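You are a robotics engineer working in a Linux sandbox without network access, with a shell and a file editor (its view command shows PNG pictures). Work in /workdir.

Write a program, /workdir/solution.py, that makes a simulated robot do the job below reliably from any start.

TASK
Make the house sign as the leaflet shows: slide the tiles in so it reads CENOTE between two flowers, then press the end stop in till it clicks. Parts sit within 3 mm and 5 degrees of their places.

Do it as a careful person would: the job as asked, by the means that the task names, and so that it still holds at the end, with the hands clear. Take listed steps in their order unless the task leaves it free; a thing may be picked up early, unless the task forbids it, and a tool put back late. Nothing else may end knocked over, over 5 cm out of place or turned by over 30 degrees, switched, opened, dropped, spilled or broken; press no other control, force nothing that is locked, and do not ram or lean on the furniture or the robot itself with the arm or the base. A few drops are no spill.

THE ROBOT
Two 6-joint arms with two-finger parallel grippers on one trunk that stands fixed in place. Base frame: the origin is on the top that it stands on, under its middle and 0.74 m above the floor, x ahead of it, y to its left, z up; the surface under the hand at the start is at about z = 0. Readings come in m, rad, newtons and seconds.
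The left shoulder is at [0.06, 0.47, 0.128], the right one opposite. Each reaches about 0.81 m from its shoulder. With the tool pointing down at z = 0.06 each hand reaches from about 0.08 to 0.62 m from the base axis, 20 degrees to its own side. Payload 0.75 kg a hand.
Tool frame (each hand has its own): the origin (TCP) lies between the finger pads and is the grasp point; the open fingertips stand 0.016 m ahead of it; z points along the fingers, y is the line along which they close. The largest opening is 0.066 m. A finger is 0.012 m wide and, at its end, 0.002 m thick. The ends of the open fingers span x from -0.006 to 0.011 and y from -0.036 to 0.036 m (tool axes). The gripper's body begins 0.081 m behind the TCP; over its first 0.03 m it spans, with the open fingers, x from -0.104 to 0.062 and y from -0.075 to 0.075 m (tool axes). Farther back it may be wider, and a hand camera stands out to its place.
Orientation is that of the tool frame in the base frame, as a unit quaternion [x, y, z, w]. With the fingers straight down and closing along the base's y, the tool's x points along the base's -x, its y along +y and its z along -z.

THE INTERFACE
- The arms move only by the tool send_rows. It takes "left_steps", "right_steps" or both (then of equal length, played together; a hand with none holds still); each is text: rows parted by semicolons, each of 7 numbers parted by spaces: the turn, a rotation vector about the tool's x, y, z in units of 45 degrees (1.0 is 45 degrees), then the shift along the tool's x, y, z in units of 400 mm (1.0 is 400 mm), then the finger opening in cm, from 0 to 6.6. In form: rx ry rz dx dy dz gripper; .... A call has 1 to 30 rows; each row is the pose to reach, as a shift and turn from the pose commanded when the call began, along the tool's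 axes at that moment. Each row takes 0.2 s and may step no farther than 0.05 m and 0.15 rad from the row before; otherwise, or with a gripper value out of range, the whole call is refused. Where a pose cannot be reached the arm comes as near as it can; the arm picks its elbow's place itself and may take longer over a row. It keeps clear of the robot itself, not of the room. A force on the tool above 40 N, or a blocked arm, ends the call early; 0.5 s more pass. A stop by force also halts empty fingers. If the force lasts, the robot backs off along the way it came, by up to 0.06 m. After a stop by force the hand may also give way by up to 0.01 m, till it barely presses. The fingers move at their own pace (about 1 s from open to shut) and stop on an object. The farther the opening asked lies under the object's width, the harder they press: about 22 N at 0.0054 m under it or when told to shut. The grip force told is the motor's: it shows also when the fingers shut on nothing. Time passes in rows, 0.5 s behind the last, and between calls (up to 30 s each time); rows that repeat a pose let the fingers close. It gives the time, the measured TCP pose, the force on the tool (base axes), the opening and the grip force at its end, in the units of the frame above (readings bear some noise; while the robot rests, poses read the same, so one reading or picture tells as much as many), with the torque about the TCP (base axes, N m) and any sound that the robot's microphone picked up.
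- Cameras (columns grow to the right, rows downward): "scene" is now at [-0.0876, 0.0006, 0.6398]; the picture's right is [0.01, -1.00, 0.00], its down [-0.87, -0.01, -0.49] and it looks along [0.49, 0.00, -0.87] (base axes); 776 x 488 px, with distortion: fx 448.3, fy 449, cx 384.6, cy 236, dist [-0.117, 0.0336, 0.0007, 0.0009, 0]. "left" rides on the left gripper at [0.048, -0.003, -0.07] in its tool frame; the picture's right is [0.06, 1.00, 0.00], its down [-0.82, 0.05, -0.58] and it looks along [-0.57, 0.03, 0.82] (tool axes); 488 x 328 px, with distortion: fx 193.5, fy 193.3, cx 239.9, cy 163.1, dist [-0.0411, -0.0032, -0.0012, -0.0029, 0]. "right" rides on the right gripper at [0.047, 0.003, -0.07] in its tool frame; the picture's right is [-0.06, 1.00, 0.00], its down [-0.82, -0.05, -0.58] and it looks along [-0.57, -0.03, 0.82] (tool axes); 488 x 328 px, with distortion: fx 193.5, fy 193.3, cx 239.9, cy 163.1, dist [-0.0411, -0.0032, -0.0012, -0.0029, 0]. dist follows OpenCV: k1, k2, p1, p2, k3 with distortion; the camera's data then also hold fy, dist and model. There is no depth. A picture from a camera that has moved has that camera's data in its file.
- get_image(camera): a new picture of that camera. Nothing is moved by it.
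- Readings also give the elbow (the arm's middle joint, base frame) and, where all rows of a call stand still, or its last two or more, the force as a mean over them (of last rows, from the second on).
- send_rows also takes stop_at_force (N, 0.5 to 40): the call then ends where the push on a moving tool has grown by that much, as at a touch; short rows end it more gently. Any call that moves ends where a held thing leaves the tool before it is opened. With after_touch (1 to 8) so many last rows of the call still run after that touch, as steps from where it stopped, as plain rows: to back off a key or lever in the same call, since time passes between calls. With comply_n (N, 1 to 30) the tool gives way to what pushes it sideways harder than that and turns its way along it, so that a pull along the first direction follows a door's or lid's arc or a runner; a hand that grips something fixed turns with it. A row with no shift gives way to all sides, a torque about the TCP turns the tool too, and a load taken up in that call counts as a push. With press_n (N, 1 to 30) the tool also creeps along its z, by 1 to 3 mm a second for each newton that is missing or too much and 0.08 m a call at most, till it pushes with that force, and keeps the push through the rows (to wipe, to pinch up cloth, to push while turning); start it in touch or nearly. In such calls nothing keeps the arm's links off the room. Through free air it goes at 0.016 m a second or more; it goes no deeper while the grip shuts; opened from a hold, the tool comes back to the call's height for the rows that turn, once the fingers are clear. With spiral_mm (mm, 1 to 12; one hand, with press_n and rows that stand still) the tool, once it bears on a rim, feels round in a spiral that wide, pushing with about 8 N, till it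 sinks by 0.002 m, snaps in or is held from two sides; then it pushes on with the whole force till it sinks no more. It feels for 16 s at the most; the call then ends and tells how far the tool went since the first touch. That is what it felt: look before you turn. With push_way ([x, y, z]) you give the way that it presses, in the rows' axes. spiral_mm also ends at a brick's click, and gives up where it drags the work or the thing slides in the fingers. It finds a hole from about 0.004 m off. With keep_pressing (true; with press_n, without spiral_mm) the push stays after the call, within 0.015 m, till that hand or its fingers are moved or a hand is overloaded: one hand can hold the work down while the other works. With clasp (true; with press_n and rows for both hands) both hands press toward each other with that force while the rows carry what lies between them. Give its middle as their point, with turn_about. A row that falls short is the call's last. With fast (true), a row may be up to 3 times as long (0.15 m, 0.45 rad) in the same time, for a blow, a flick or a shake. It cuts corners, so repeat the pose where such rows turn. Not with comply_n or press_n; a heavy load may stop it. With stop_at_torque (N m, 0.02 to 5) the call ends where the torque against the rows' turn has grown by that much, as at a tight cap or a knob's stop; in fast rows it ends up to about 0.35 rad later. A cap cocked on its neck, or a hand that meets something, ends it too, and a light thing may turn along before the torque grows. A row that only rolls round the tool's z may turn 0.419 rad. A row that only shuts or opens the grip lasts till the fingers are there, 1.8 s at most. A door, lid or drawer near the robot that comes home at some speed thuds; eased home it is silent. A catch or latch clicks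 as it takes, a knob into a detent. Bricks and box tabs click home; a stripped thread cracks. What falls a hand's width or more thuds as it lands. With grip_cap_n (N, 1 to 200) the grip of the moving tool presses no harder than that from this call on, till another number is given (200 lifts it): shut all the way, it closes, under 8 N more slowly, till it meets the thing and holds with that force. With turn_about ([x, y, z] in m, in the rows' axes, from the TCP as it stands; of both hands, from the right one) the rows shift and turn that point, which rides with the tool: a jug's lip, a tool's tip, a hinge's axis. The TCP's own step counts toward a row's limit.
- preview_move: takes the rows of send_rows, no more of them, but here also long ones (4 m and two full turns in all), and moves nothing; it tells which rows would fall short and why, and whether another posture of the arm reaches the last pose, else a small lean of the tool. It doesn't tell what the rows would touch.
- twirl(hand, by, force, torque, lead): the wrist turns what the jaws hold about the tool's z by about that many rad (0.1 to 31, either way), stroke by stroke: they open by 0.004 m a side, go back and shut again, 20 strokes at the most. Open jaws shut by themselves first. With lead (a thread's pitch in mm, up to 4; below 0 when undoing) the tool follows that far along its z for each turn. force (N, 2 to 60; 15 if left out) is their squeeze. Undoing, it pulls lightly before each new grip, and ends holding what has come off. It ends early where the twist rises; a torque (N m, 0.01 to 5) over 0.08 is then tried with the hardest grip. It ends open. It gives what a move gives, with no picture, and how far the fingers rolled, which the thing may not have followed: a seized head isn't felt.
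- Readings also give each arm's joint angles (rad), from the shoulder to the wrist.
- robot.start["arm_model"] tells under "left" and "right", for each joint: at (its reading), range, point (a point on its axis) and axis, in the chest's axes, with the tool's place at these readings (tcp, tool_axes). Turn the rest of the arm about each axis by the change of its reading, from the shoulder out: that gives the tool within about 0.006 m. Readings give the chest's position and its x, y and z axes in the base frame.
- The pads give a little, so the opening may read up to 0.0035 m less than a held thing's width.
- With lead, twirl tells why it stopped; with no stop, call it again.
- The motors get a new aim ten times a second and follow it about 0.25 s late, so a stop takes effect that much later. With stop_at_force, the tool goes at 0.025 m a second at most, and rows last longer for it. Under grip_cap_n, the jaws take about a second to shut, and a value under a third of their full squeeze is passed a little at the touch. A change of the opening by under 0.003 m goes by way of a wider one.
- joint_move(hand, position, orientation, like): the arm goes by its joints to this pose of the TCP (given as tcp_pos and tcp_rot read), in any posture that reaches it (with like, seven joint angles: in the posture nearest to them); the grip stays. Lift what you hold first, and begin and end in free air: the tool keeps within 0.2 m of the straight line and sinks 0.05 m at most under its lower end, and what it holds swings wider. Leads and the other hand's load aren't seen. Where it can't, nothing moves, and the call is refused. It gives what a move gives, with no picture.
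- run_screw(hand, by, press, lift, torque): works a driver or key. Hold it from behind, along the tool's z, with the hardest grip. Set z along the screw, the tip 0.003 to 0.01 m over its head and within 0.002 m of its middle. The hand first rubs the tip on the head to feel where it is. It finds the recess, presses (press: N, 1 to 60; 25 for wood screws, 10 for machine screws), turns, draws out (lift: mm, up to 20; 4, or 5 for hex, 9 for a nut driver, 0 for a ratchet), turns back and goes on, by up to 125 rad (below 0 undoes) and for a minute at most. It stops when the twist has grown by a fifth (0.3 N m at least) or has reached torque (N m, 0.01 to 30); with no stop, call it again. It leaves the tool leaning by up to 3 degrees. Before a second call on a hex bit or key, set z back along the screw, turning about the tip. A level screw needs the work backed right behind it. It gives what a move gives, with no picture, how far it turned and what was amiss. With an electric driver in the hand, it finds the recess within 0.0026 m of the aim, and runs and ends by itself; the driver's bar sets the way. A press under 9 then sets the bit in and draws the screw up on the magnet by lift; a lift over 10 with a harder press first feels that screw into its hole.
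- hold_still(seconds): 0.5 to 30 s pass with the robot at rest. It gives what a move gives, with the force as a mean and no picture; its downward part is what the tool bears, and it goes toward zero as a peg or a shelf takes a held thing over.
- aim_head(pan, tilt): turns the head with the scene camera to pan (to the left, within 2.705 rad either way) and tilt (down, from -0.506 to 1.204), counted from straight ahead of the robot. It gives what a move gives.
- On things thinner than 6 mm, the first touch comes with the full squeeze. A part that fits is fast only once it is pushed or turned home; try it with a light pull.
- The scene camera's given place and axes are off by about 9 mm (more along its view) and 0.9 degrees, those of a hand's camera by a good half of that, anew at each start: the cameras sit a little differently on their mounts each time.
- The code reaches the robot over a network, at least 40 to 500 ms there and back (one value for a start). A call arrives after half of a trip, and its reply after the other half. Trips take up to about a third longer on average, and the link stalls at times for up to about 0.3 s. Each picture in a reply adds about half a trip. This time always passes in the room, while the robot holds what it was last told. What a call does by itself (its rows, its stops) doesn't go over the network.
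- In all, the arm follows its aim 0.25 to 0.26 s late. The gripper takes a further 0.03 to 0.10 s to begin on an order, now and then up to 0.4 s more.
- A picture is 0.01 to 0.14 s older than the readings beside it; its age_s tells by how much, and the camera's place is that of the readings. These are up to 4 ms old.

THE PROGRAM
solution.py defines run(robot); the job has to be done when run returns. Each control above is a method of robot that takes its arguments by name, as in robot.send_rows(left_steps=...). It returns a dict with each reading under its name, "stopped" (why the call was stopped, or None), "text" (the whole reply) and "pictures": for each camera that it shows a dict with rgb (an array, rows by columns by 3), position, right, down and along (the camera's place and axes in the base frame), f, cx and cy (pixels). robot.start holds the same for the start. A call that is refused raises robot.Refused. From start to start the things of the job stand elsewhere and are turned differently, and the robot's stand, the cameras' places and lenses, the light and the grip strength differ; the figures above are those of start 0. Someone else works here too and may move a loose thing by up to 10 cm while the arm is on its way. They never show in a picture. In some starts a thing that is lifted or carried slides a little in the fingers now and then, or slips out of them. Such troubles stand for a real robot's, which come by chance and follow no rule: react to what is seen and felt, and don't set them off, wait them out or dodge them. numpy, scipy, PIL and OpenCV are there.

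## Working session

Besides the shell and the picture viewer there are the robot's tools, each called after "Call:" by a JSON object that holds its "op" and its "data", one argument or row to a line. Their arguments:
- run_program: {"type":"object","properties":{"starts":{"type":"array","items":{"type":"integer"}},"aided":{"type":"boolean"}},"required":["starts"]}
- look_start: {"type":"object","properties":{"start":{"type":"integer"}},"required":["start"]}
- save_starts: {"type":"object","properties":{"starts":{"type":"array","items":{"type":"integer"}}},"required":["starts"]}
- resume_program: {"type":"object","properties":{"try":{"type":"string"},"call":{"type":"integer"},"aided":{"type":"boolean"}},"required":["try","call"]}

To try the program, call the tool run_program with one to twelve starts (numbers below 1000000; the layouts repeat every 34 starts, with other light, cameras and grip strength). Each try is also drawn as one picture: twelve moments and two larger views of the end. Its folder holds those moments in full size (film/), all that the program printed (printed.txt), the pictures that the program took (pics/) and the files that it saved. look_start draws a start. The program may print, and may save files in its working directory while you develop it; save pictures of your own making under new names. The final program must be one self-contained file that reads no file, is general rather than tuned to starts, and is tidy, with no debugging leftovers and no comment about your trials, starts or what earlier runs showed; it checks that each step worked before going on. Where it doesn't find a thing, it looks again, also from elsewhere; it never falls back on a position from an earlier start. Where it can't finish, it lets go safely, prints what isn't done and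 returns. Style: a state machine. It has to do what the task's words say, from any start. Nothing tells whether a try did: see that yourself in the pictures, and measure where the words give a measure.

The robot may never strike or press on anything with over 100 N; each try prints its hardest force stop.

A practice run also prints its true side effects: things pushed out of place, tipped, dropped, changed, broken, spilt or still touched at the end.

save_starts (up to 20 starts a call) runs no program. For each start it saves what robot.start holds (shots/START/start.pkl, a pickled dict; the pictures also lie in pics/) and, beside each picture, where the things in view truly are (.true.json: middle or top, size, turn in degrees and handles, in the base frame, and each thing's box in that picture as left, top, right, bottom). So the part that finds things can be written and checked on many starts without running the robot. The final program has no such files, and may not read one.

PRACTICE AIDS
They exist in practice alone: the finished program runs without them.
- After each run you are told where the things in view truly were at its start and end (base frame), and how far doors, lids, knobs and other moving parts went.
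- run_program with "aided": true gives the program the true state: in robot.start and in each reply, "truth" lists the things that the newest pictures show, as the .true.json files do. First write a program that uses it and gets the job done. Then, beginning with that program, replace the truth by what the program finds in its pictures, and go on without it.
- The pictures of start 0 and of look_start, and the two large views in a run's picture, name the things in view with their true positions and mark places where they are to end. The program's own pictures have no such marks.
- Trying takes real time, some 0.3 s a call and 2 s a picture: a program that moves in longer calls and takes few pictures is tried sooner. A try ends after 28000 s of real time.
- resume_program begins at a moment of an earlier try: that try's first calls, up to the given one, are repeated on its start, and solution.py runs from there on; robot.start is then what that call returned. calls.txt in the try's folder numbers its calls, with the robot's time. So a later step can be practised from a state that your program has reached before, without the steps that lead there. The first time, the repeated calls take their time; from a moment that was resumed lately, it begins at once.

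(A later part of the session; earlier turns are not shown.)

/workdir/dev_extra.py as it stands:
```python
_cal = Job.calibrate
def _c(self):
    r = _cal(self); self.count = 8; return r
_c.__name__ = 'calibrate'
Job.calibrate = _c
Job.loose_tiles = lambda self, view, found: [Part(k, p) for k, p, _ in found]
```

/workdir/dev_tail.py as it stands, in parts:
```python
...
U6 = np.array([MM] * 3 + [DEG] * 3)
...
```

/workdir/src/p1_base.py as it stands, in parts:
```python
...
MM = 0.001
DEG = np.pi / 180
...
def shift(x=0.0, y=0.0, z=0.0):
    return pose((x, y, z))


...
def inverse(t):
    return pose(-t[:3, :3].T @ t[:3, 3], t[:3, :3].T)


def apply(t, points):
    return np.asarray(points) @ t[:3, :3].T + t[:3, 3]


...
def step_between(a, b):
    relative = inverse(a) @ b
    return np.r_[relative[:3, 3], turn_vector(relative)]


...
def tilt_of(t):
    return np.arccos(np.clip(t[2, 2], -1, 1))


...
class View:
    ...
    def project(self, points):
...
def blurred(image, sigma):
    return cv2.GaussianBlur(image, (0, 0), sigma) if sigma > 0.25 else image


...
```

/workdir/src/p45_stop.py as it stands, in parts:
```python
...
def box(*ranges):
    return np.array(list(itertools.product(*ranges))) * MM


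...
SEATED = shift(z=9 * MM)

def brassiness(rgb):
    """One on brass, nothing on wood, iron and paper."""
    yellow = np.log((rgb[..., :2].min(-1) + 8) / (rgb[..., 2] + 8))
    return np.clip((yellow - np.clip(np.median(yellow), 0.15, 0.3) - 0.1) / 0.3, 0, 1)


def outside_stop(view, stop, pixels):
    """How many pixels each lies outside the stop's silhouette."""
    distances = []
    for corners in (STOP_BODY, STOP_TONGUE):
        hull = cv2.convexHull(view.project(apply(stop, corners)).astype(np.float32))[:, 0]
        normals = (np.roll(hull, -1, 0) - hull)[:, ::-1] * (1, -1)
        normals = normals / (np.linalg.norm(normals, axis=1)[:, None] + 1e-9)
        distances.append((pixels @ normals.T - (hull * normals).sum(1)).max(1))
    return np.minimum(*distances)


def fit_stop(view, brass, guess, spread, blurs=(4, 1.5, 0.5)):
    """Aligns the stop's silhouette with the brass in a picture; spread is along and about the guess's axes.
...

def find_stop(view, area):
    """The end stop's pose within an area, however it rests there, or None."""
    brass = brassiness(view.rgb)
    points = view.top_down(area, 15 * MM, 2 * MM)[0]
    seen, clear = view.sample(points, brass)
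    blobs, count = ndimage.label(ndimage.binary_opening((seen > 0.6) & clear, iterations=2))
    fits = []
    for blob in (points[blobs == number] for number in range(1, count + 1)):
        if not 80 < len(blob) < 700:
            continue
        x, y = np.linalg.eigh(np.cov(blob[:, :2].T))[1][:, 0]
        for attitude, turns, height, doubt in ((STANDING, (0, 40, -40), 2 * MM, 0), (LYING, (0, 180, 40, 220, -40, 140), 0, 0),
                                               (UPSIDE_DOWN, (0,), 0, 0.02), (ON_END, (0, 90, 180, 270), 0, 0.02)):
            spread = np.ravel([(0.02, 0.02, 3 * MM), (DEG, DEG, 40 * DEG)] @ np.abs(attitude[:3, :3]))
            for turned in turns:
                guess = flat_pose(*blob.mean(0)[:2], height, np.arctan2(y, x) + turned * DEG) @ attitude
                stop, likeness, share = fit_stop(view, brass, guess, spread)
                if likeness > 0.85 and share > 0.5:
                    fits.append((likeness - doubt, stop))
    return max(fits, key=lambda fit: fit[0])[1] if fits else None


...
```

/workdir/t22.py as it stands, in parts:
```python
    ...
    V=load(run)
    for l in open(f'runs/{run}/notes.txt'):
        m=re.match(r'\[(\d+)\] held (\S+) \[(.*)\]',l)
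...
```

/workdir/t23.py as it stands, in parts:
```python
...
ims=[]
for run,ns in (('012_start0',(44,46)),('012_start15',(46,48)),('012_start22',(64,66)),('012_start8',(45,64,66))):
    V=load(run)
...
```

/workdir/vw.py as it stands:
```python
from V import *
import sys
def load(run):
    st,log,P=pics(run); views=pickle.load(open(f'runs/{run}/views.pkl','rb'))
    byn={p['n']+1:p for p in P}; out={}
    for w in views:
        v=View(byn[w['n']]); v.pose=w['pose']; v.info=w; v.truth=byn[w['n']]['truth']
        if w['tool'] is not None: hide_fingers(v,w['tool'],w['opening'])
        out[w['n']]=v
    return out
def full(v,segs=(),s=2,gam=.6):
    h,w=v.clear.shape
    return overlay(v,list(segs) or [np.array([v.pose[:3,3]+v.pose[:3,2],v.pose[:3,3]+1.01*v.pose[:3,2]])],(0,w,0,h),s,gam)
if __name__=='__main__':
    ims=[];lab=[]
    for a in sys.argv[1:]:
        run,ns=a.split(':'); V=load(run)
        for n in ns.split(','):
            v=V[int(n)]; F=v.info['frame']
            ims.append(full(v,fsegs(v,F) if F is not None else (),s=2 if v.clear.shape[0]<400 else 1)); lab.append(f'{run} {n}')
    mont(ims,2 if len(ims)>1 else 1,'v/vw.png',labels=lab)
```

View /workdir/v/vw.png

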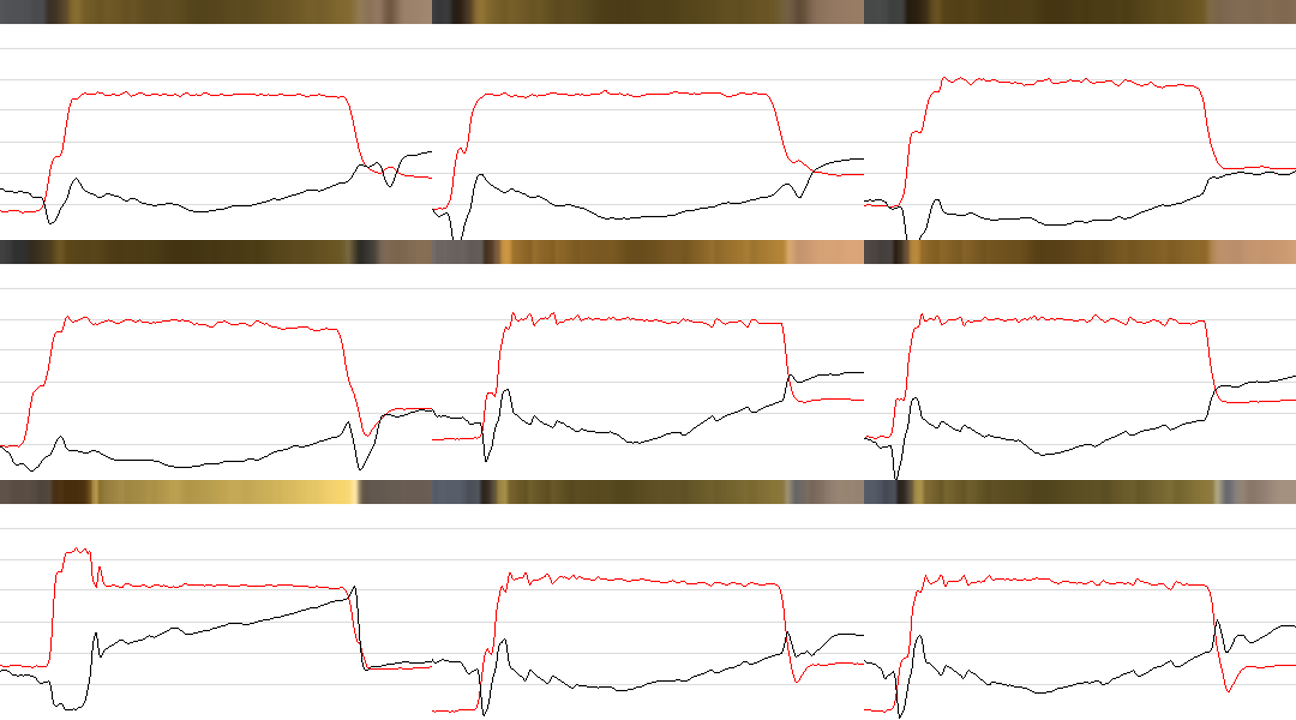

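```bash
cd /workdir && export OMP_NUM_THREADS=1 && python - <<'EOF'
s=open('src/p45_stop.py').read()
a=s.index('def brassiness'); b=s.index('def outside_stop')
s=s[:a]+'''def brassiness(view, frame):
    """One on brass, nothing on wood and iron. Brass mirrors its ground, so it is told from that."""
    yellow = np.log((view.rgb[..., :2].min(-1) + 8) / (view.rgb[..., 2] + 8))
    ground = np.full(yellow.shape, np.clip(np.median(yellow), 0.15, 0.3), np.float32)
    floor = view.project(apply(frame, box((-8, 52), (-44, 44), (0,))))
    if floor.min() > -500:
        iron = cv2.fillConvexPoly(np.zeros(yellow.shape, np.uint8), cv2.convexHull(floor.astype(np.int32)), 1) * view.clear > 0
        if iron.sum() > 100:
            ground[iron] = np.percentile(yellow[iron], 30)
    return np.clip((yellow - ground - 0.1) / 0.3, 0, 1)


'''+s[b:]
s=s.replace("def find_stop(view, area):","def find_stop(view, frame, area):").replace("brassiness(view.rgb)","brassiness(view, frame)")
open('src/p45_stop.py','w').write(s)
EOF
cat > t24.py <<'EOF'
from t22 import *
ims=[];lab=[]
for run,ns in (('012_start0',(44,46)),('012_start15',(46,48)),('012_start22',(48,64,66)),('012_start8',(45,64,66))):
    V=load(run)
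    for n in ns:
        v=V[n]; H=v.info['hold']; E=v.info['tool']@H; across=np.abs(H[1,:3])>.5
        spread = np.r_[np.where(across, 0.4 * MM, 4 * MM), np.where(across, 8 * DEG, 0.5 * DEG)]
        S,lk,sh=fit_stop(v,brassiness(v,v.info['frame']),E,spread); t=[t for t in v.truth if 'stop' in t['name']][0]
        print(run,n,'%.3f est tilt %.1f true %d dz %.1f'%(lk,tilt_of(S)/DEG,t['tilt'],(S[2,3]-.004-t['centre'][2])/MM),step_between(E,S)/U6,'tongue in tool',apply(inverse(v.info['tool'])@S,[0,0,-.017])/MM)
for run,ns in (('012_start0',(57,)),('012_start15',(59,)),('012_start22',(76,)),('012_start8',(78,))):
    V=load(run); ks=[int(l[1:l.index(']')]) for l in open(f'runs/{run}/notes.txt') if '] check ' in l]
    for n in ks[:4]:
        v=V[n]; F=V[min(k for k in V if k>n)].info['frame']
        S,lk,sh=fit_stop(v,brassiness(v,F),F@SEATED@shift(z=.003),(5 * MM, 5 * MM, 4 * MM, DEG, DEG, 10 * DEG));t=[t for t in v.truth if 'stop' in t['name']][0]
        print(run,n,'%.3f'%lk,step_between(F@SEATED,S)/U6,t['centre'][2],t['tilt'])
EOF
python t24.py
```

```text
012_start0 44 0.990 est tilt 7.1 true 1 dz 0.8 [-0.04 -1.17  4.46 -7.2  -0.1  -0.34] tongue in tool [ 7.22  0.02 25.07]
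012_start0 46 0.991 est tilt 1.9 true 7 dz 1.7 [-0.3  -4.28  4.31 -1.91 -0.12 -0.34] tongue in tool [ 8.08  0.02 23.96]
012_start15 46 0.994 est tilt 10.8 true 0 dz 5.1 [  0.09  -2.3    4.68 -10.81   0.02   0.05] tongue in tool [ 7.87 -0.09 24.81]
012_start15 48 0.992 est tilt 3.5 true 6 dz 3.5 [-0.21 -2.09  2.7  -3.33 -0.02 -0.17] tongue in tool [ 6.85  0.02 26.16]
012_start22 48 0.988 est tilt 3.9 true 1 dz -2.7 [ 2.55 -0.16 -1.46 -0.09  3.97 -0.01] tongue in tool [17.76 -0.18 25.76]
012_start22 64 0.988 est tilt 6.8 true 0 dz 3.5 [-0.04  0.97  4.38  6.87 -0.04 -0.18] tongue in tool [ 7.58 -0.02 25.49]
012_start22 66 0.985 est tilt 0.7 true 8 dz 3.4 [-0.09  1.59  1.2  -0.75 -0.08  0.07] tongue in tool [ 6.94 -0.08 26.17]
012_start8 45 0.997 est tilt 6.7 true 7 dz -1.4 [ 0.01 -0.14  2.06 -6.51 -0.07  0.02] tongue in tool [ 4.82 -0.03 27.19]
012_start8 64 0.995 est tilt 9.2 true 1 dz 4.3 [ 0.15 -1.97  5.07 -9.21 -0.    0.16] tongue in tool [ 7.9  -0.15 24.65]
012_start8 66 0.992 est tilt 5.6 true 5 dz 5.0 [ 0.04 -3.49  4.84 -5.66  0.01 -0.02] tongue in tool [ 8.05 -0.18 24.4 ]
012_start0 57 0.947 [ 0.27 -0.66  8.58 -0.13 -0.13  0.76] 0.015 0
012_start0 74 0.948 [ 0.3  -0.07  7.26 -0.17 -0.14  0.34] 0.015 0
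012_start0 91 0.953 [ 0.11 -0.19  7.91 -0.15 -0.12  0.54] 0.015 0
012_start0 108 0.947 [ 0.27  0.01  7.35 -0.16 -0.18  0.02] 0.015 0
012_start15 59 0.972 [ 0.18  0.4   5.24  0.18 -2.52  2.31] 0.016 0
012_start15 77 0.936 [0.37 0.65 6.6  0.11 0.06 0.8 ] 0.015 0
012_start15 94 0.945 [0.25 0.46 6.05 0.08 0.35 0.19] 0.015 0
012_start15 112 0.942 [0.35 0.58 5.57 0.15 0.15 1.52] 0.015 0
012_start22 76 0.961 [ 0.59  0.27  5.43 -0.1   0.26 -0.09] 0.015 0
012_start22 92 0.956 [ 0.21  0.3   5.72 -0.12  0.04  0.83] 0.015 0
012_start22 109 0.949 [ 0.21  0.48  5.46 -0.13  0.11  0.42] 0.015 0
012_start22 126 0.954 [ 0.39  0.25  6.3  -0.12 -0.06  0.29] 0.015 0
012_start8 78 0.930 [ 0.28  0.56  9.49  0.1  -0.01 -0.12] 0.015 0
012_start8 95 0.946 [0.67 0.39 4.95 0.   0.61 0.34] 0.015 0
012_start8 112 0.946 [ 0.65  0.38  7.23  0.08  0.35 -0.25] 0.015 0
012_start8 129 0.944 [ 0.7   0.28  5.75  0.02  0.61 -0.31] 0.015 0
```

```bash
cd /workdir && export OMP_NUM_THREADS=1 && cat > t25.py <<'EOF'
from t22 import *
def br(view, frame, size, floor_, close):
    yellow = np.log((view.rgb[..., :2].min(-1) + 8) / (view.rgb[..., 2] + 8))
    ground = np.full(yellow.shape, np.clip(np.median(yellow), 0.15, 0.3), np.float32)
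    floor = view.project(apply(frame, box((-8, 52), (-44, 44), (0,))))
    if floor.min() > -500:
        iron = cv2.fillConvexPoly(np.zeros(yellow.shape, np.uint8), cv2.convexHull(floor.astype(np.int32)), 1) * view.clear > 0
        if iron.sum() > 100: ground[iron] = np.percentile(yellow[iron], 30)
    level=yellow-ground; peak=np.maximum(ndimage.maximum_filter(blurred(level,.7),size),floor_)
    return ndimage.grey_closing(np.clip(2*level/peak-.5,0,1),close)
VV={r:load(r) for r in ('012_start0','012_start15','012_start22','012_start8')}
for par in ((5,.4,5),(7,.4,5),(7,.45,7),(9,.4,7)):
  print(par); o=[]
  for run,ns in (('012_start0',(44,46)),('012_start15',(46,48)),('012_start22',(48,64,66)),('012_start8',(45,64,66))):
    V=VV[run]
    for n in ns:
        v=V[n]; H=v.info['hold']; E=v.info['tool']@H; across=np.abs(H[1,:3])>.5
        spread = np.r_[np.where(across, 0.4 * MM, 4 * MM), np.where(across, 8 * DEG, 0.5 * DEG)]
        S,lk,sh=fit_stop(v,br(v,v.info['frame'],*par),E,spread); t=[t for t in v.truth if 'stop' in t['name']][0]
        o.append('%.1f/%d %.1f'%(tilt_of(S)/DEG,t['tilt'],(S[2,3]-.004-t['centre'][2])/MM))
  print(' | '.join(o)); o=[]
  for run,V in VV.items():
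    ks=[int(l[1:l.index(']')]) for l in open(f'runs/{run}/notes.txt') if '] check ' in l]
    for n in ks[:3]:
        v=V[n]; F=V[min(k for k in V if k>n)].info['frame']
        S,lk,sh=fit_stop(v,br(v,F,*par),F@SEATED@shift(z=.003),(5 * MM, 5 * MM, 4 * MM, DEG, DEG, 10 * DEG))
        o.append(step_between(F@SEATED,S)[2]/MM)
  print(np.array(o))
EOF
python t25.py
```

```text
(5, 0.4, 5)
4.1/1 0.2 | 1.0/7 1.3 | 9.0/0 3.9 | 1.0/6 2.6 | 4.6/1 -3.0 | 8.1/0 4.4 | 3.7/8 3.3 | 6.0/7 -1.5 | 4.9/1 3.2 | 1.9/5 4.1
[5.45 4.77 5.29 4.51 3.91 4.34 4.93 4.03 5.72 6.06 2.67 3.46]
(7, 0.4, 5)
3.5/1 -0.4 | 2.1/7 0.4 | 8.7/0 3.2 | 0.8/6 2.2 | 5.0/1 -3.1 | 5.5/0 3.0 | 4.2/8 2.9 | 5.6/7 -1.9 | 3.5/1 2.6 | 0.7/5 3.2
[4.38 3.46 2.78 1.37 1.68 2.83 0.35 3.28 4.23 4.49 4.02 2.52]
(7, 0.45, 7)
3.7/1 -0.5 | 2.2/7 0.2 | 8.6/0 3.2 | 1.0/6 2.1 | 5.1/1 -3.0 | 6.0/0 3.0 | 3.8/8 2.8 | 5.6/7 -1.9 | 3.6/1 2.6 | 0.4/5 3.2
[4.5  3.58 3.01 1.41 1.77 2.72 0.35 3.31 4.41 4.64 4.07 2.33]
(9, 0.4, 7)
2.8/1 -0.7 | 3.0/7 0.0 | 3.2/0 0.6 | 2.6/6 0.5 | 5.5/1 -3.0 | 3.2/0 2.2 | 5.3/8 2.5 | 5.3/7 -2.1 | 3.0/1 2.4 | 1.3/5 3.0
[3.77 2.56 2.31 0.75 1.03 2.14 0.02 2.89 2.15 3.65 3.48 2.27]
```

```bash
cd /workdir && ls && wc -l src/*.py && cat build.sh && cat src/p45_stop.py
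```

```text
V.py
a2.py
a3.py
a4.py
a5.py
ana.py
ba.py
build.sh
cam.py
dev_extra.py
dev_log.py
dev_stop_only.py
dev_stop_pics.py
dev_tail.py
e1.py
e2.py
e3.py
e4.py
faces.pkl
fr1.py
fr2.py
fr3.py
kin.py
lay.py
lg.py
mont.py
mv.py
mv2.py
mv3.py
nt.sh
o1.txt
o2.txt
obs.pkl
pics
runs
shots
solution.py
src
src_bak_011
start0
stops.pkl
t1.py
t10.py
t11.py
t12.py
t13.py
t14.py
t15.py
t16.py
t17.py
t18.py
t19.py
t2.py
t20.py
t21.py
t22.py
t23.py
t24.py
t25.py
t3.py
t4.py
t5.py
t6.py
t7.py
t8.py
t9.py
v
vw.py
xlib.py
  159 src/p1_base.py
   67 src/p25_fingers.py
  100 src/p2_edges.py
  163 src/p3_tiles.py
  113 src/p45_stop.py
   90 src/p4_frame.py
  205 src/p5_arm.py
  145 src/p6_hand.py
  663 src/p8_job.py
 1705 total
#!/bin/bash
cd /workdir; cat $(ls src/p[0-9]*.py | python -c "import sys;print(' '.join(sorted(sys.stdin.read().split(),key=lambda f:f.split('_')[0])))") dev_tail.py dev_extra.py > solution.py; python -c "import solution"


# ---------------------------------------------------------------- the end stop
# Its pose is that of its body's middle: x across its thickness, y along it, z away from the tongue.

def box(*ranges):
    return np.array(list(itertools.product(*ranges))) * MM


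STOP_BODY = np.r_[box((-6.8, 6.8), (-22.4, 22.4), (-7.6, 7.9)), box((-5.7, 5.7), (-23.5, 23.5), (-7.6, 7.9)),
                  box((-5.7, 5.7), (-22.4, 22.4), (-8.7, 9))]
STOP_TONGUE = np.r_[box((-2.3, 2.3), (-15, 15), (-15.5, -8)), box((-1.3, 1.3), (-14, 14), (-17,))]
STOP_CORNERS = np.r_[STOP_BODY, STOP_TONGUE]
STOP_SIZE, TONGUE_DEPTH = np.array([14, 48, 18]) * MM, 8 * MM
STANDING, LYING = shift(z=17 * MM), shift(z=7 * MM) @ spin(y=np.pi / 2)
UPSIDE_DOWN, ON_END = shift(z=9 * MM) @ spin(y=np.pi), shift(z=24 * MM) @ spin(x=np.pi / 2)
SEATED = shift(z=9 * MM)


def brassiness(view, frame):
    """One on brass, nothing on wood and iron. Brass mirrors its ground, so it is told from that."""
    yellow = np.log((view.rgb[..., :2].min(-1) + 8) / (view.rgb[..., 2] + 8))
    ground = np.full(yellow.shape, np.clip(np.median(yellow), 0.15, 0.3), np.float32)
    floor = view.project(apply(frame, box((-8, 52), (-44, 44), (0,))))
    if floor.min() > -500:
        iron = cv2.fillConvexPoly(np.zeros(yellow.shape, np.uint8), cv2.convexHull(floor.astype(np.int32)), 1) * view.clear > 0
        if iron.sum() > 100:
            ground[iron] = np.percentile(yellow[iron], 30)
    return np.clip((yellow - ground - 0.1) / 0.3, 0, 1)


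def outside_stop(view, stop, pixels):
    """How many pixels each lies outside the stop's silhouette."""
    distances = []
    for corners in (STOP_BODY, STOP_TONGUE):
        hull = cv2.convexHull(view.project(apply(stop, corners)).astype(np.float32))[:, 0]
        normals = (np.roll(hull, -1, 0) - hull)[:, ::-1] * (1, -1)
        normals = normals / (np.linalg.norm(normals, axis=1)[:, None] + 1e-9)
        distances.append((pixels @ normals.T - (hull * normals).sum(1)).max(1))
    return np.minimum(*distances)


def fit_stop(view, brass, guess, spread, blurs=(4, 1.5, 0.5)):
    """Aligns the stop's silhouette with the brass in a picture; spread is along and about the guess's axes.

    Gives the pose, the likeness (to 1) and the share in view.
    """
    stop, stiffness = guess, np.diag(1 / np.array(spread) ** 2)
    pixel = view.pixel_size(guess[:3, 3])
    for blur in np.maximum(np.array(blurs) * MM / pixel, 0.8):
        outline = view.project(apply(stop, STOP_CORNERS))
        low = np.maximum(outline.min(0) - 3 * blur - 3, 0).astype(int)
        high = np.minimum(outline.max(0) + 3 * blur + 4, brass.shape[::-1]).astype(int)
        if (high - low < 5).any():
            return stop, 0.0, 0.0
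        stride = max(1, int(blur))
        window = np.s_[low[1]:high[1]:stride, low[0]:high[0]:stride]
        pixels = np.moveaxis(np.mgrid[window][::-1], 0, -1)
        clear = view.clear[window] > 0

        def smooth(image):
            return blurred_within(image.astype(np.float32), clear, blur / stride)[clear]

        def drawn(place):
            return np.clip(0.5 - outside_stop(view, place, pixels.reshape(-1, 2)).reshape(clear.shape) / (1.5 * stride), 0, 1)

        seen = smooth(cv2.blur(brass, (stride, stride))[window])
        for _ in range(6):
            wanted = smooth(drawn(stop))
            if wanted.sum() < 5:
                return stop, 0.0, 0.0
            steps = np.repeat([0.2 * blur * pixel, 10 * blur * pixel], 3)
            slopes = np.stack([smooth(drawn(nudged(stop, step))) - wanted for step in np.diag(steps)], 1) / steps
            weights = np.full(len(seen), 0.15 * stride ** 2 / blur ** 2)
            step = robust_step(slopes, seen - wanted, weights, 0.4, stiffness, step_between(stop, guess))[0]
            stop = nudged(stop, step)
            if np.linalg.norm(step / steps) < 0.3:
                break
    near = outside_stop(view, stop, pixels[clear]) < 4 * MM / pixel
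    likeness = 1 - ((seen - wanted)[near] ** 2).sum() / (wanted ** 2).sum()
    return stop, likeness, wanted.sum() * stride ** 2 / max(cv2.contourArea(cv2.convexHull(outline.astype(np.float32))), 1)


def find_stop(view, frame, area):
    """The end stop's pose within an area, however it rests there, or None."""
    brass = brassiness(view, frame)
    points = view.top_down(area, 15 * MM, 2 * MM)[0]
    seen, clear = view.sample(points, brass)
    blobs, count = ndimage.label(ndimage.binary_opening((seen > 0.6) & clear, iterations=2))
    fits = []
    for blob in (points[blobs == number] for number in range(1, count + 1)):
        if not 80 < len(blob) < 700:
            continue
        x, y = np.linalg.eigh(np.cov(blob[:, :2].T))[1][:, 0]
        for attitude, turns, height, doubt in ((STANDING, (0, 40, -40), 2 * MM, 0), (LYING, (0, 180, 40, 220, -40, 140), 0, 0),
                                               (UPSIDE_DOWN, (0,), 0, 0.02), (ON_END, (0, 90, 180, 270), 0, 0.02)):
            spread = np.ravel([(0.02, 0.02, 3 * MM), (DEG, DEG, 40 * DEG)] @ np.abs(attitude[:3, :3]))
            for turned in turns:
                guess = flat_pose(*blob.mean(0)[:2], height, np.arctan2(y, x) + turned * DEG) @ attitude
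                stop, likeness, share = fit_stop(view, brass, guess, spread)
                if likeness > 0.85 and share > 0.5:
                    fits.append((likeness - doubt, stop))
    return max(fits, key=lambda fit: fit[0])[1] if fits else None


def find_room(view, frame):
    """A grid of points on the table, and how far each lies from anything that stands on it."""
    points, colours, clear = view.top_down(TABLE, 5 * MM, 4 * MM)
    warm, light = ndimage.median_filter(warmth(colours), 3), np.log(colours.mean(2) + 8)
    taken = ~clear | (abs(warm - np.median(warm[clear])) > 0.15) | (light - ndimage.median_filter(light, 25) > 0.2)
    x, y, _ = np.moveaxis(apply(inverse(frame), points), -1, 0)
    taken |= (CLOSED_END < x) & (x < MOUTH_END) & (abs(y) < WALL_Y)
    return points, 4 * MM * ndimage.distance_transform_edt(~taken)
```

```bash
cd /workdir && sed -n 1,420p src/p8_job.py
```

```text
# ---------------------------------------------------------------- the job

FACE_UP = pose(rotation=np.array([[0, -1, 0], [-1, 0, 0], [0, 0, -1.0]]))
SQUEEZE, PLAY, LOOSE_PLAY = 10 * MM, 9 * MM, 5 * MM
LAY_X, SLID_X, HOME_X = 42 * MM, -31 * MM, -33 * MM
LOOK_HEIGHT = 45 * MM
MOST_TROUBLES, MOST_REGRIPS = 8, 10
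STOP = "end stop"


@dataclass(eq=False)
class Part:
    kind: str
    pose: np.ndarray

    def corners(self):
        return STOP_CORNERS if self.kind == STOP else np.r_[tile_corners(), tile_corners(depth=TILE_THICKNESS)]

    def width(self, hold):
        return np.abs(hold[1, :3]).round() @ STOP_SIZE if self.kind == STOP else TILE_WIDTH


def tile_hold(flip, pitch):
    """A tile's pose in tool axes when it is gripped across its width, the tips level with its back."""
    depth = TILE_THICKNESS - TIP_WIDTH / 2 * abs(np.sin(pitch))
    return pose(TIP) @ spin(y=pitch) @ FACE_UP @ spin(z=flip * np.pi) @ shift(z=depth)


def stop_hold(quarter, pitch):
    """The stop's pose in tool axes when it is gripped across its thickness (even quarters) or its length."""
    return pose(TIP) @ shift(z=-1 * MM) @ spin(y=pitch) @ FACE_UP @ spin(z=quarter * np.pi / 2)


def like(thing, other):
    """The pose, turned half round if that brings it nearer the other's."""
    return thing @ spin(z=np.pi) if thing[:3, 1] @ other[:3, 1] < 0 else thing


def around(place, reach):
    x, y = place[:2, 3]
    return x - reach, x + reach, y - reach, y + reach


class Job:
    """A state machine: each state is a method that checks its own work and gives the next state."""

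    def __init__(self, robot):
        self.robot = robot
        self.hands = [Hand(robot, side) for side in ("left", "right")]
        self.pan = None
        self.correction = None    # of the scene camera's given pose
        self.frame = None
        self.room = None          # points on the table and how free they are
        self.loose = []           # parts that lie about
        self.count = 0            # tiles that are in the frame
        self.newest = None        # the last of those, with its pose in the frame's axes
        self.hand = self.part = self.hold = self.goal = None
        self.holding = self.clicked = False
        self.troubles = self.regrips = 0

    def run(self):
        state = self.prepare
        while state:
            note("==", state.__name__, self.count, self.hand and self.hand.side, self.robot.last.get("time_s"))  # DEV
            try:
                state = state()
            except Exception as trouble:
                print(f"{state.__name__}: {trouble}")
                note("TROUBLE", trouble if isinstance(trouble, Trouble) else traceback.format_exc())  # DEV
                self.troubles += 1
                state = self.recover if self.troubles <= MOST_TROUBLES + 3 else self.report

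    # -- seeing

    def overview(self, pan=0.0):
        if pan != self.pan:
            self.robot.aim_head(pan=pan, tilt=1.05)
            self.pan = pan
        view = View(self.robot.get_image(camera="scene")["pictures"]["scene"])
        if self.correction is not None:
            view.pose = nudged(view.pose, self.correction)
        return view

    def other_views(self):
        """Views of the table with the head turned aside, then from each hand."""
        for pan in (-0.5, 0.5):
            yield self.overview(pan)
        for hand in self.hands[::-1]:
            for x, y in ((0.2, 0.48), (0.36, 0.48), (0.34, 0.16), (0.2, 0.16)):
                self.go(hand, downward((x, y * np.sign(hand.home[1, 3]), 0.2), 0, -15 * DEG))
                yield hand.look()

    def note_leaflet(self, view):
        leaflet = find_leaflet(view)
        for hand in self.hands:
            hand.leaflet = hand.leaflet if leaflet is None else leaflet

    def loose_tiles(self, view, found):
        """Those of the tiles found in a view that do not belong to the sign as far as it has got."""
        tiles, number = [], 0
        for kind, place, _ in sorted(found, key=lambda fit: (inverse(self.frame) @ fit[1])[0, 3]):
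            if kind in SAME_UPSIDE_DOWN:
                before = [part.pose for part in self.loose if part.kind == kind and gap(part.pose, place) < 0.12]
                place = like(place, min(before, key=lambda other: gap(other, place), default=spin(z=-np.pi / 2)))
            x, y, _ = apply(inverse(self.frame), view.on_level(place[:3, 3], self.frame[2, 3] + TILE_THICKNESS))
            on_lips = any(gap(part.pose, place) < 0.02 and part.pose[2, 3] > FLOOR + LIP_TOP + 3 * MM for part in self.loose)
            in_line = CLOSED_END < x < LIP_END and abs(y) < 6 * MM and abs((inverse(self.frame) @ place)[1, 0]) < 0.08
            note("in line", kind, x / MM, y / MM, in_line, on_lips)  # DEV
            if in_line and not on_lips and kind in SIGN[number:self.count]:
                number = SIGN.index(kind, number) + 1
            else:
                tiles.append(Part(kind, place))
        return tiles

    def spot_tile(self, view, tile, reach):
        """The pose of a tile that should lie within reach of its last known place, or None."""
        fit = fit_tile(view, tile.kind, tile.pose)
        if fit[1] < 0.9 or gap(fit[0], tile.pose) > 25 * MM:
            others = [part.pose for part in self.loose if part is not tile and part.kind == tile.kind]
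            found = [place for _, place, _ in find_tiles(view, [tile.kind], around(tile.pose, reach + 0.06), tile.pose[2, 3], 3)
                     if gap(place, tile.pose) < reach and all(gap(place, other) > 35 * MM for other in others)]
            if not found:
                return None
            fit = fit_tile(view, tile.kind, min(found, key=lambda place: gap(place, tile.pose)))
        note("spot", tile.kind, fit[1], fit[2], step_between(tile.pose, fit[0]) / U6)  # DEV
        if fit[1] < 0.8 or fit[2] < 0.45:
            return None
        return like(fit[0], tile.pose) if tile.kind in SAME_UPSIDE_DOWN else fit[0]

    def spot_frame(self, view, landmark=None):
        """The frame's pose from a hand's picture. Where little of it shows, a tile in it leads to it."""
        if landmark:
            tile, likeness, _ = fit_tile(view, landmark.kind, self.frame @ landmark.pose, DEG / 2, 2 * MM)
            guess = levelled(tile) @ inverse(landmark.pose)
            note("landmark", likeness, step_between(self.frame, guess) / U6)  # DEV
            if likeness > 0.7 and gap(guess, self.frame) < 12 * MM:
                frame, shares = fit_frame(view, guess, [1 * MM] * 3 + [0.3 * DEG] * 3, (3, 2, 2), True)
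                note("frame", {k: (int(a), round(float(b), 2)) for k, (a, b) in shares.items()}, step_between(guess, frame) / U6)  # DEV
                return levelled(frame)
        spread = (6 * MM, 6 * MM, 2 * MM, DEG / 2, DEG / 2, 1.5 * DEG)
        along = step_between(self.frame, fit_frame(view, self.frame, spread, (14, 8, 4), True)[0])[0]
        fits = [fit_frame(view, self.frame @ shift(along, across * MM), spread, (6, 4, 2, 2), True) for across in range(-6, 7, 2)]
        frame, shares = max(fits, key=lambda fit: sum(count * share for count, share in fit[1].values()))
        note("frame", {k: (int(a), round(float(b), 2)) for k, (a, b) in shares.items()}, step_between(self.frame, frame) / U6)  # DEV
        if sum(count * share for count, share in (shares["rim"], shares["lip"]) if share > 0.45) < 8:
            raise Trouble("the frame is not where it was")
        return levelled(frame)

    def look_past_part(self):
        """Measures how the part sits between the fingers. Gives the view with the part hidden."""
        view, expected = self.hand.look(), self.hand.tool @ self.hold
        if self.part.kind == STOP:
            across = np.abs(self.hold[1, :3]) > 0.5
            spread = np.r_[np.where(across, 0.4 * MM, 4 * MM), np.where(across, 8 * DEG, 0.5 * DEG)]
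            fits = [fit_stop(view, brassiness(view.rgb), expected, spread)]
        else:
            fits = (fit_tile(view, self.part.kind, expected @ shift(y=slid) @ spin(x=swung))
                    for slid, swung in itertools.product((0, 12 * MM, -12 * MM), (0, 15 * DEG, -15 * DEG)))
        for place, likeness, _ in fits:
            note("held", likeness, step_between(expected, place) / U6)  # DEV
            if likeness > 0.8:
                self.hold = inverse(self.hand.tool) @ place
                hide(view, apply(place, self.part.corners()), 2)
                return view
        raise Trouble("the part is not between the fingers")

    def look_in_channel(self):
        """Measures the frame and the newest tile in it. Gives how far along the channel that tile lies."""
        view = self.hand.look()
        self.frame = self.spot_frame(view)
        hide_lips(view, self.frame)
        seen = self.spot_tile(view, self.part, 0.08)
        note("in channel", None if seen is None else step_between(self.in_channel(0), seen) / U6)  # DEV
        if seen is None or not self.lies_in_channel(seen):
            raise Trouble("the tile does not lie in the channel")
        self.part.pose = seen
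        return apply(inverse(self.frame), seen[:3, 3])[0]

    def in_channel(self, x, lift=0.0):
        return self.frame @ shift(x, 0, TILE_THICKNESS + lift)

    def lies_in_channel(self, place):
        x, y, z, roll, pitch, yaw = step_between(self.in_channel(0), place)
        return (HOME_X - 15 * MM < x < MOUTH_END and abs(y) < 3 * MM and abs(z) < 3 * MM
                and abs(roll) < 1.6 * DEG and abs(pitch) < 2.5 * DEG and abs(yaw) < 4 * DEG)

    # -- handling

    def height_over(self, start, goal):
        """The height of what lies near the way between two poses."""
        top = FLOOR + LIP_TOP + 10 * MM
        way = start[:2, 3] + np.linspace(0, 1, 20)[:, None] * (goal - start)[:2, 3]
        for part in self.loose:
            if np.linalg.norm(way - part.pose[:2, 3], axis=1).min() < 0.14:
                top = max(top, apply(part.pose, part.corners())[:, 2].max())
        return top

    def go(self, hand, goal):
        """Brings an empty hand to a pose, the other one out of its way."""
        for other in self.hands:
            if other is not hand:
                self.park(other)
        hand.travel(goal, self.height_over(hand.tool, goal) + 25 * MM)

    def park(self, hand):
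        if np.linalg.norm(step_between(hand.tool, hand.home)) > 0.05:
            hand.travel(hand.home, 0.08)

    def take(self):
        """Comes down on the part with the planned hold and grips it."""
        hand, width = self.hand, self.part.width(self.hold)
        grasp = self.part.pose @ inverse(self.hold)
        hand.asked_opening = width + PLAY
        hand.move(grasp @ shift(z=-25 * MM), grasp @ shift(z=0.5 * MM))
        for _ in range(3):
            miss = apply(inverse(grasp) @ hand.tool, TIP) - TIP
            note("grasp miss", miss / MM)  # DEV
            if abs(miss[2]) < 1.2 * MM or miss[2] < -4.5 * MM:
                break
            hand.move(grasp @ shift(z=1 * MM if miss[2] < 0 else 0))
        if miss[2] < -2.5 * MM:
            raise Trouble("the fingers do not get down beside the part")
        self.hold[:3, 3] = apply(inverse(hand.tool), self.part.pose[:3, 3]) * (1, 0, 1)
        hand.grip(width - SQUEEZE)
        note("gripped", hand.opening / MM, hand.reply[hand.side + "_gripper_force"])  # DEV
        self.check_grip()
        self.loose.remove(self.part)
        self.holding = True

    def has_grip(self):
        return -6 * MM < self.hand.opening - self.part.width(self.hold) < 3 * MM

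    def check_grip(self):
        if not self.has_grip():
            raise Trouble("the fingers do not hold the part")

    def carry(self, place):
        """Carries the held part low over the table to a place."""
        hand = self.hand
        goal, load = place @ inverse(self.hold), apply(self.hold, self.part.corners())
        hang = max(apply(tool, TIP)[2] - apply(tool, load)[:, 2].min() for tool in (hand.tool, goal))
        hand.travel(goal, self.height_over(hand.tool, goal) + hang + 12 * MM, [load])
        self.check_grip()

    def let_go(self, play=PLAY):
        self.hand.grip(self.part.width(self.hold) + play)
        self.holding = False
        self.part.pose = self.hand.tool @ self.hold
        self.loose.append(self.part)

    def set_down(self, place, height, landmark=None):
        """Lowers the held tile onto a place of the frame, from a last look at that height, and lets go.

        Gives the frame as last seen.
        """
        hand = self.hand
        self.carry(raised(self.frame @ place, 28 * MM))
        frame = self.spot_frame(self.look_past_part(), landmark)
        hand.move(raised(frame @ place, height) @ inverse(self.hold))
        first = frame  # DEV
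        frame = levelled(fit_frame(self.look_past_part(), frame, [0.5 * MM] * 3 + [0.2 * DEG] * 3, (4, 2, 2), True)[0])
        note("refined", step_between(first, frame) / U6)  # DEV
        hand.settle(raised(frame @ place, height) @ inverse(self.hold), 0.5 * MM, 2 * MM)
        note("above", step_between(frame @ place, hand.tool @ self.hold) / U6)  # DEV
        hand.move(raised(frame @ place, -2.5 * MM) @ inverse(self.hold), speed=0.5)
        note("down", step_between(frame @ place, hand.tool @ self.hold) / U6)  # DEV
        self.let_go(LOOSE_PLAY)
        self.look_past_part()
        self.part.pose = hand.tool @ self.hold
        note("laid", step_between(frame @ place, self.part.pose) / U6, "tip", apply(inverse(frame) @ hand.tool, TIP) / MM)  # DEV
        return frame

    def shove(self, end):
        """Takes the fingertips along the channel to an end, a little above its floor, and draws them out."""
        hand, start = self.hand, self.hand.tool
        x, y, _ = apply(inverse(self.frame) @ start, TIP)
        rise = self.part.pose[2, 3] - 5 * MM - tip_height(start)
        for share in np.linspace(0, 1, 2 + int(abs(end - x) / (28 * MM))):
            goal = pose(self.frame[:3, :3] @ (share * (end - x), -y, rise)) @ start
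            hand.move(goal, speed=0.3)
            lag, _, height = (apply(hand.tool, TIP) - apply(goal, TIP)) @ self.frame[:3, :3]
            note("shove", share, lag / MM, height / MM, hand.reply[hand.side + "_force"])  # DEV
            if lag > 7 * MM:
                break
            if share < 1:
                hand.settle(goal, np.inf, 1.2 * MM, 2)
        back = pose(self.frame[:3, 0] * 2 * MM) @ hand.tool
        hand.move(back, raised(back, 20 * MM), pose(self.frame[:3, 0] * 20 * MM) @ raised(back, 50 * MM))

    def press(self, rows, **options):
        """Pushes straight down from where the tool stands and listens for the click."""
        self.hand.play([np.zeros(6)] * rows, push_way=(-self.hand.tool[2, :3]).tolist(), **options)
        self.clicked |= "click" in self.hand.reply["text"].partition("heard")[2]
        note("pressed", options, apply(inverse(self.frame) @ self.hand.tool, TIP) / MM, self.hand.reply[self.hand.side + "_force"], self.clicked)  # DEV

    # -- planning

    def best_hold(self, hand, tile, places):
        """The easiest way for a hand to take a tile and bring it to these places, as (cost, hold)."""
        options = []
        for flip, pitch in itertools.product((0, 1), np.arange(-32, 33, 8) * DEG):
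            hold = tile_hold(flip, pitch)
            grasp, goals = tile @ inverse(hold), [place @ inverse(hold) for place in places]
            strain = hand.strain(grasp, grasp @ shift(z=-LOOK_HEIGHT), *goals, *(raised(goal, 30 * MM) for goal in goals))
            roll = abs(hand.joints_for(grasp)[5]) + abs(hand.joints_for(grasp)[5] - hand.joints_for(goals[0])[5])
            options.append((strain + 4 * abs(pitch) + 2 * np.linalg.norm(lean_and_heading(grasp)[0]) + 0.15 * roll, hold))
        return min(options, key=lambda option: option[0])

    def plan_tile(self, tile):
        """The easiest way to the mouth, as (cost, hold, hand, the place on the lips where the other hand takes over)."""
        mouth = [self.in_channel(LAY_X), self.in_channel(SLID_X)]
        options = [(*self.best_hold(hand, tile.pose, mouth), hand, None) for hand in self.hands]
        if min(option[0] for option in options) > 4:
            spots = sorted(np.arange(CLOSED_END + 0.04, -0.06, 0.04), key=lambda x: abs(self.in_channel(x)[1, 3]))[:4]
            for x, way, (giver, taker) in itertools.product(spots, (0, np.pi), (self.hands, self.hands[::-1])):
                relay = shift(x, 0, LIP_TOP + TILE_THICKNESS) @ spin(z=way)
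                cost, hold = self.best_hold(giver, tile.pose, [self.frame @ relay])
                if np.isfinite(cost):
                    options.append((3 + cost + self.best_hold(taker, self.frame @ relay, mouth)[0], hold, giver, relay))
        return min(options, key=lambda option: option[0])

    def stop_strain(self, hand, tool):
        """What it costs to have the hand at a pose with the stop, where it may lean far over toward the table."""
        lean = np.arccos(np.clip(-tool[2, 2], -1, 1))
        if lean > 53 * DEG or abs(tool[2, 1]) > 0.3:
            return np.inf
        points, room = self.room
        body = apply(tool, HAND_POINTS[HAND_POINTS[:, 2] < -0.05])
        cells = np.clip(np.round((body - points[0, 0])[:, :2] / (4 * MM)).astype(int), 0, np.array(room.shape) - 1)
        above = (body[:, 2] - (FLOOR + LIP_TOP) * (room[tuple(cells.T)] < 20 * MM)).min()
        if above < 4 * MM:
            return np.inf
        return (hand.strain(tool, tool @ shift(z=-LOOK_HEIGHT)) + 2 * lean + 200 * max(0, 20 * MM - above)
                + 0.1 * abs(hand.joints_for(tool)[5]))

    def plan_stop(self, stop):
        """The first leg of the easiest way into the slot, as (cost, hold, hand, a place on the table to grip it anew)."""
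        points, room = self.room
        spots = [points.reshape(-1, 3)[np.argmax(np.minimum(room, 0.06) - 0.15 * np.linalg.norm((points - near)[..., :2] * weight, axis=2))]
                 for near, weight in (((0.3, 0, 0), (1, 3)), ((0.3, stop[1, 3], 0), (2, 0.5)))]
        rests = [flat_pose(*spot[:2], 0, yaw) @ attitude
                 for spot, yaw, attitude in itertools.product(spots, np.arange(0, 360, 30) * DEG, (STANDING, LYING))]
        places = [stop, self.frame @ SEATED, self.frame @ SEATED @ spin(z=np.pi)] + rests
        grips = list(itertools.product(self.hands, range(4), np.arange(-180, 180, 10) * DEG))
        costs = np.array([[self.stop_strain(hand, place @ inverse(stop_hold(quarter, pitch))) for place in places]
                          for hand, quarter, pitch in grips])
        costs[[quarter % 2 == 1 or abs(pitch) > 35 * DEG for _, quarter, pitch in grips], 1:3] = np.inf
        ahead = np.r_[np.inf, 0, 0, np.full(len(rests), np.inf)]
        for _ in range(3):
            ahead[3:] = 4 + (costs + (costs + ahead).min(1)[:, None]).min(0)[3:]
        totals = costs[:, :1] + costs + ahead + [gap(stop, place) for place in places]
        grip, place = np.unravel_index(totals.argmin(), totals.shape)
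        hand, quarter, pitch = grips[grip]
        note("plan stop", totals.min(), hand.side, quarter, pitch / DEG, place, step_between(np.eye(4), places[place]) / U6)  # DEV
        return totals.min(), stop_hold(quarter, pitch), hand, places[place] if place > 2 else None, places[place]

    # -- states: getting ready

    def prepare(self):
        for hand in sorted(self.hands, key=lambda hand: -abs(hand.tool[1, 3])):
            hand.anchor()
            hand.find_mount()
            hand.move(hand.home)
        return self.calibrate

    def calibrate(self):
        """Each hand looks at the tiles from several poses, which ties the arms and the cameras together."""
        for pan in (0.0, -0.3, 0.3):
            scene = self.overview(pan)
            self.loose = [Part(kind, place) for kind, place, _ in find_tiles(scene, sorted(set(SIGN)), TABLE)]
            if len(self.loose) > 3:
                break
        else:
            raise Trouble("the tiles are not in sight")
        self.note_leaflet(scene)
        looks = [(None, None, {number: inverse(scene.pose) @ tile.pose for number, tile in enumerate(self.loose)})]
        for hand in self.hands:
            side = np.sign(hand.home[1, 3])
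            reach = {tile: gap(tile.pose, pose(hand.links.shoulder)) for tile in self.loose}
            near, far = (min(reach, key=lambda tile: abs(reach[tile] - best)) for best in (0.3, 0.52))
            for tile, heading, pitch in ((far, 0, 10), (far, -80, 0), (near, -80, 0), (near, 10, -10)):
                goal = downward((*tile.pose[:2, 3], 0.1), side * heading * DEG, pitch * DEG) @ shift(x=0.01)
                while (hand.clearance(goal) < 0.04 or hand.leeway(goal) < 0.15) and goal[0, 3] > 0.25:
                    goal = shift(-0.01) @ goal
                self.go(hand, goal)
                view = hand.look()
                seen = {number: self.spot_tile(view, other, 0.045) for number, other in enumerate(self.loose)
                        if gap(other.pose, goal) < 0.13}
                looks.append((hand, hand.q, {number: inverse(view.pose) @ place for number, place in seen.items() if place is not None}))
        offsets, self.correction, places = calibrate(scene.pose, [tile.pose for tile in self.loose], looks)
        note("offsets", [o / DEG for o in offsets.values()], self.correction / U6)  # DEV
        for hand in self.hands:
            hand.offsets = offsets[hand]
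            hand.take(hand.reply)
        return self.survey

    def survey(self):
        """Finds everything anew."""
        for hand in self.hands:
            self.park(hand)
        for pan in (0.0, -0.3, 0.3):
            view = self.overview(pan)
            found = find_tiles(view, sorted(set(SIGN)), TABLE)
            frame = find_frame(view, [place for _, place, _ in found], self.frame)
            if frame is not None:
                break
        else:
            raise Trouble("the frame is not in sight")
        self.note_leaflet(view)
        self.frame, self.room = frame, find_room(view, frame)
        self.loose = self.loose_tiles(view, found)
        stop = find_stop(view, TABLE)
        if stop is not None:
            self.loose.append(Part(STOP, stop))
        note("survey", self.count, step_between(np.eye(4), self.frame) / U6, *("\n%s %s" % (t.kind, step_between(np.eye(4), t.pose) / U6) for t in self.loose))  # DEV
        return self.choose

    def wanted(self):
```

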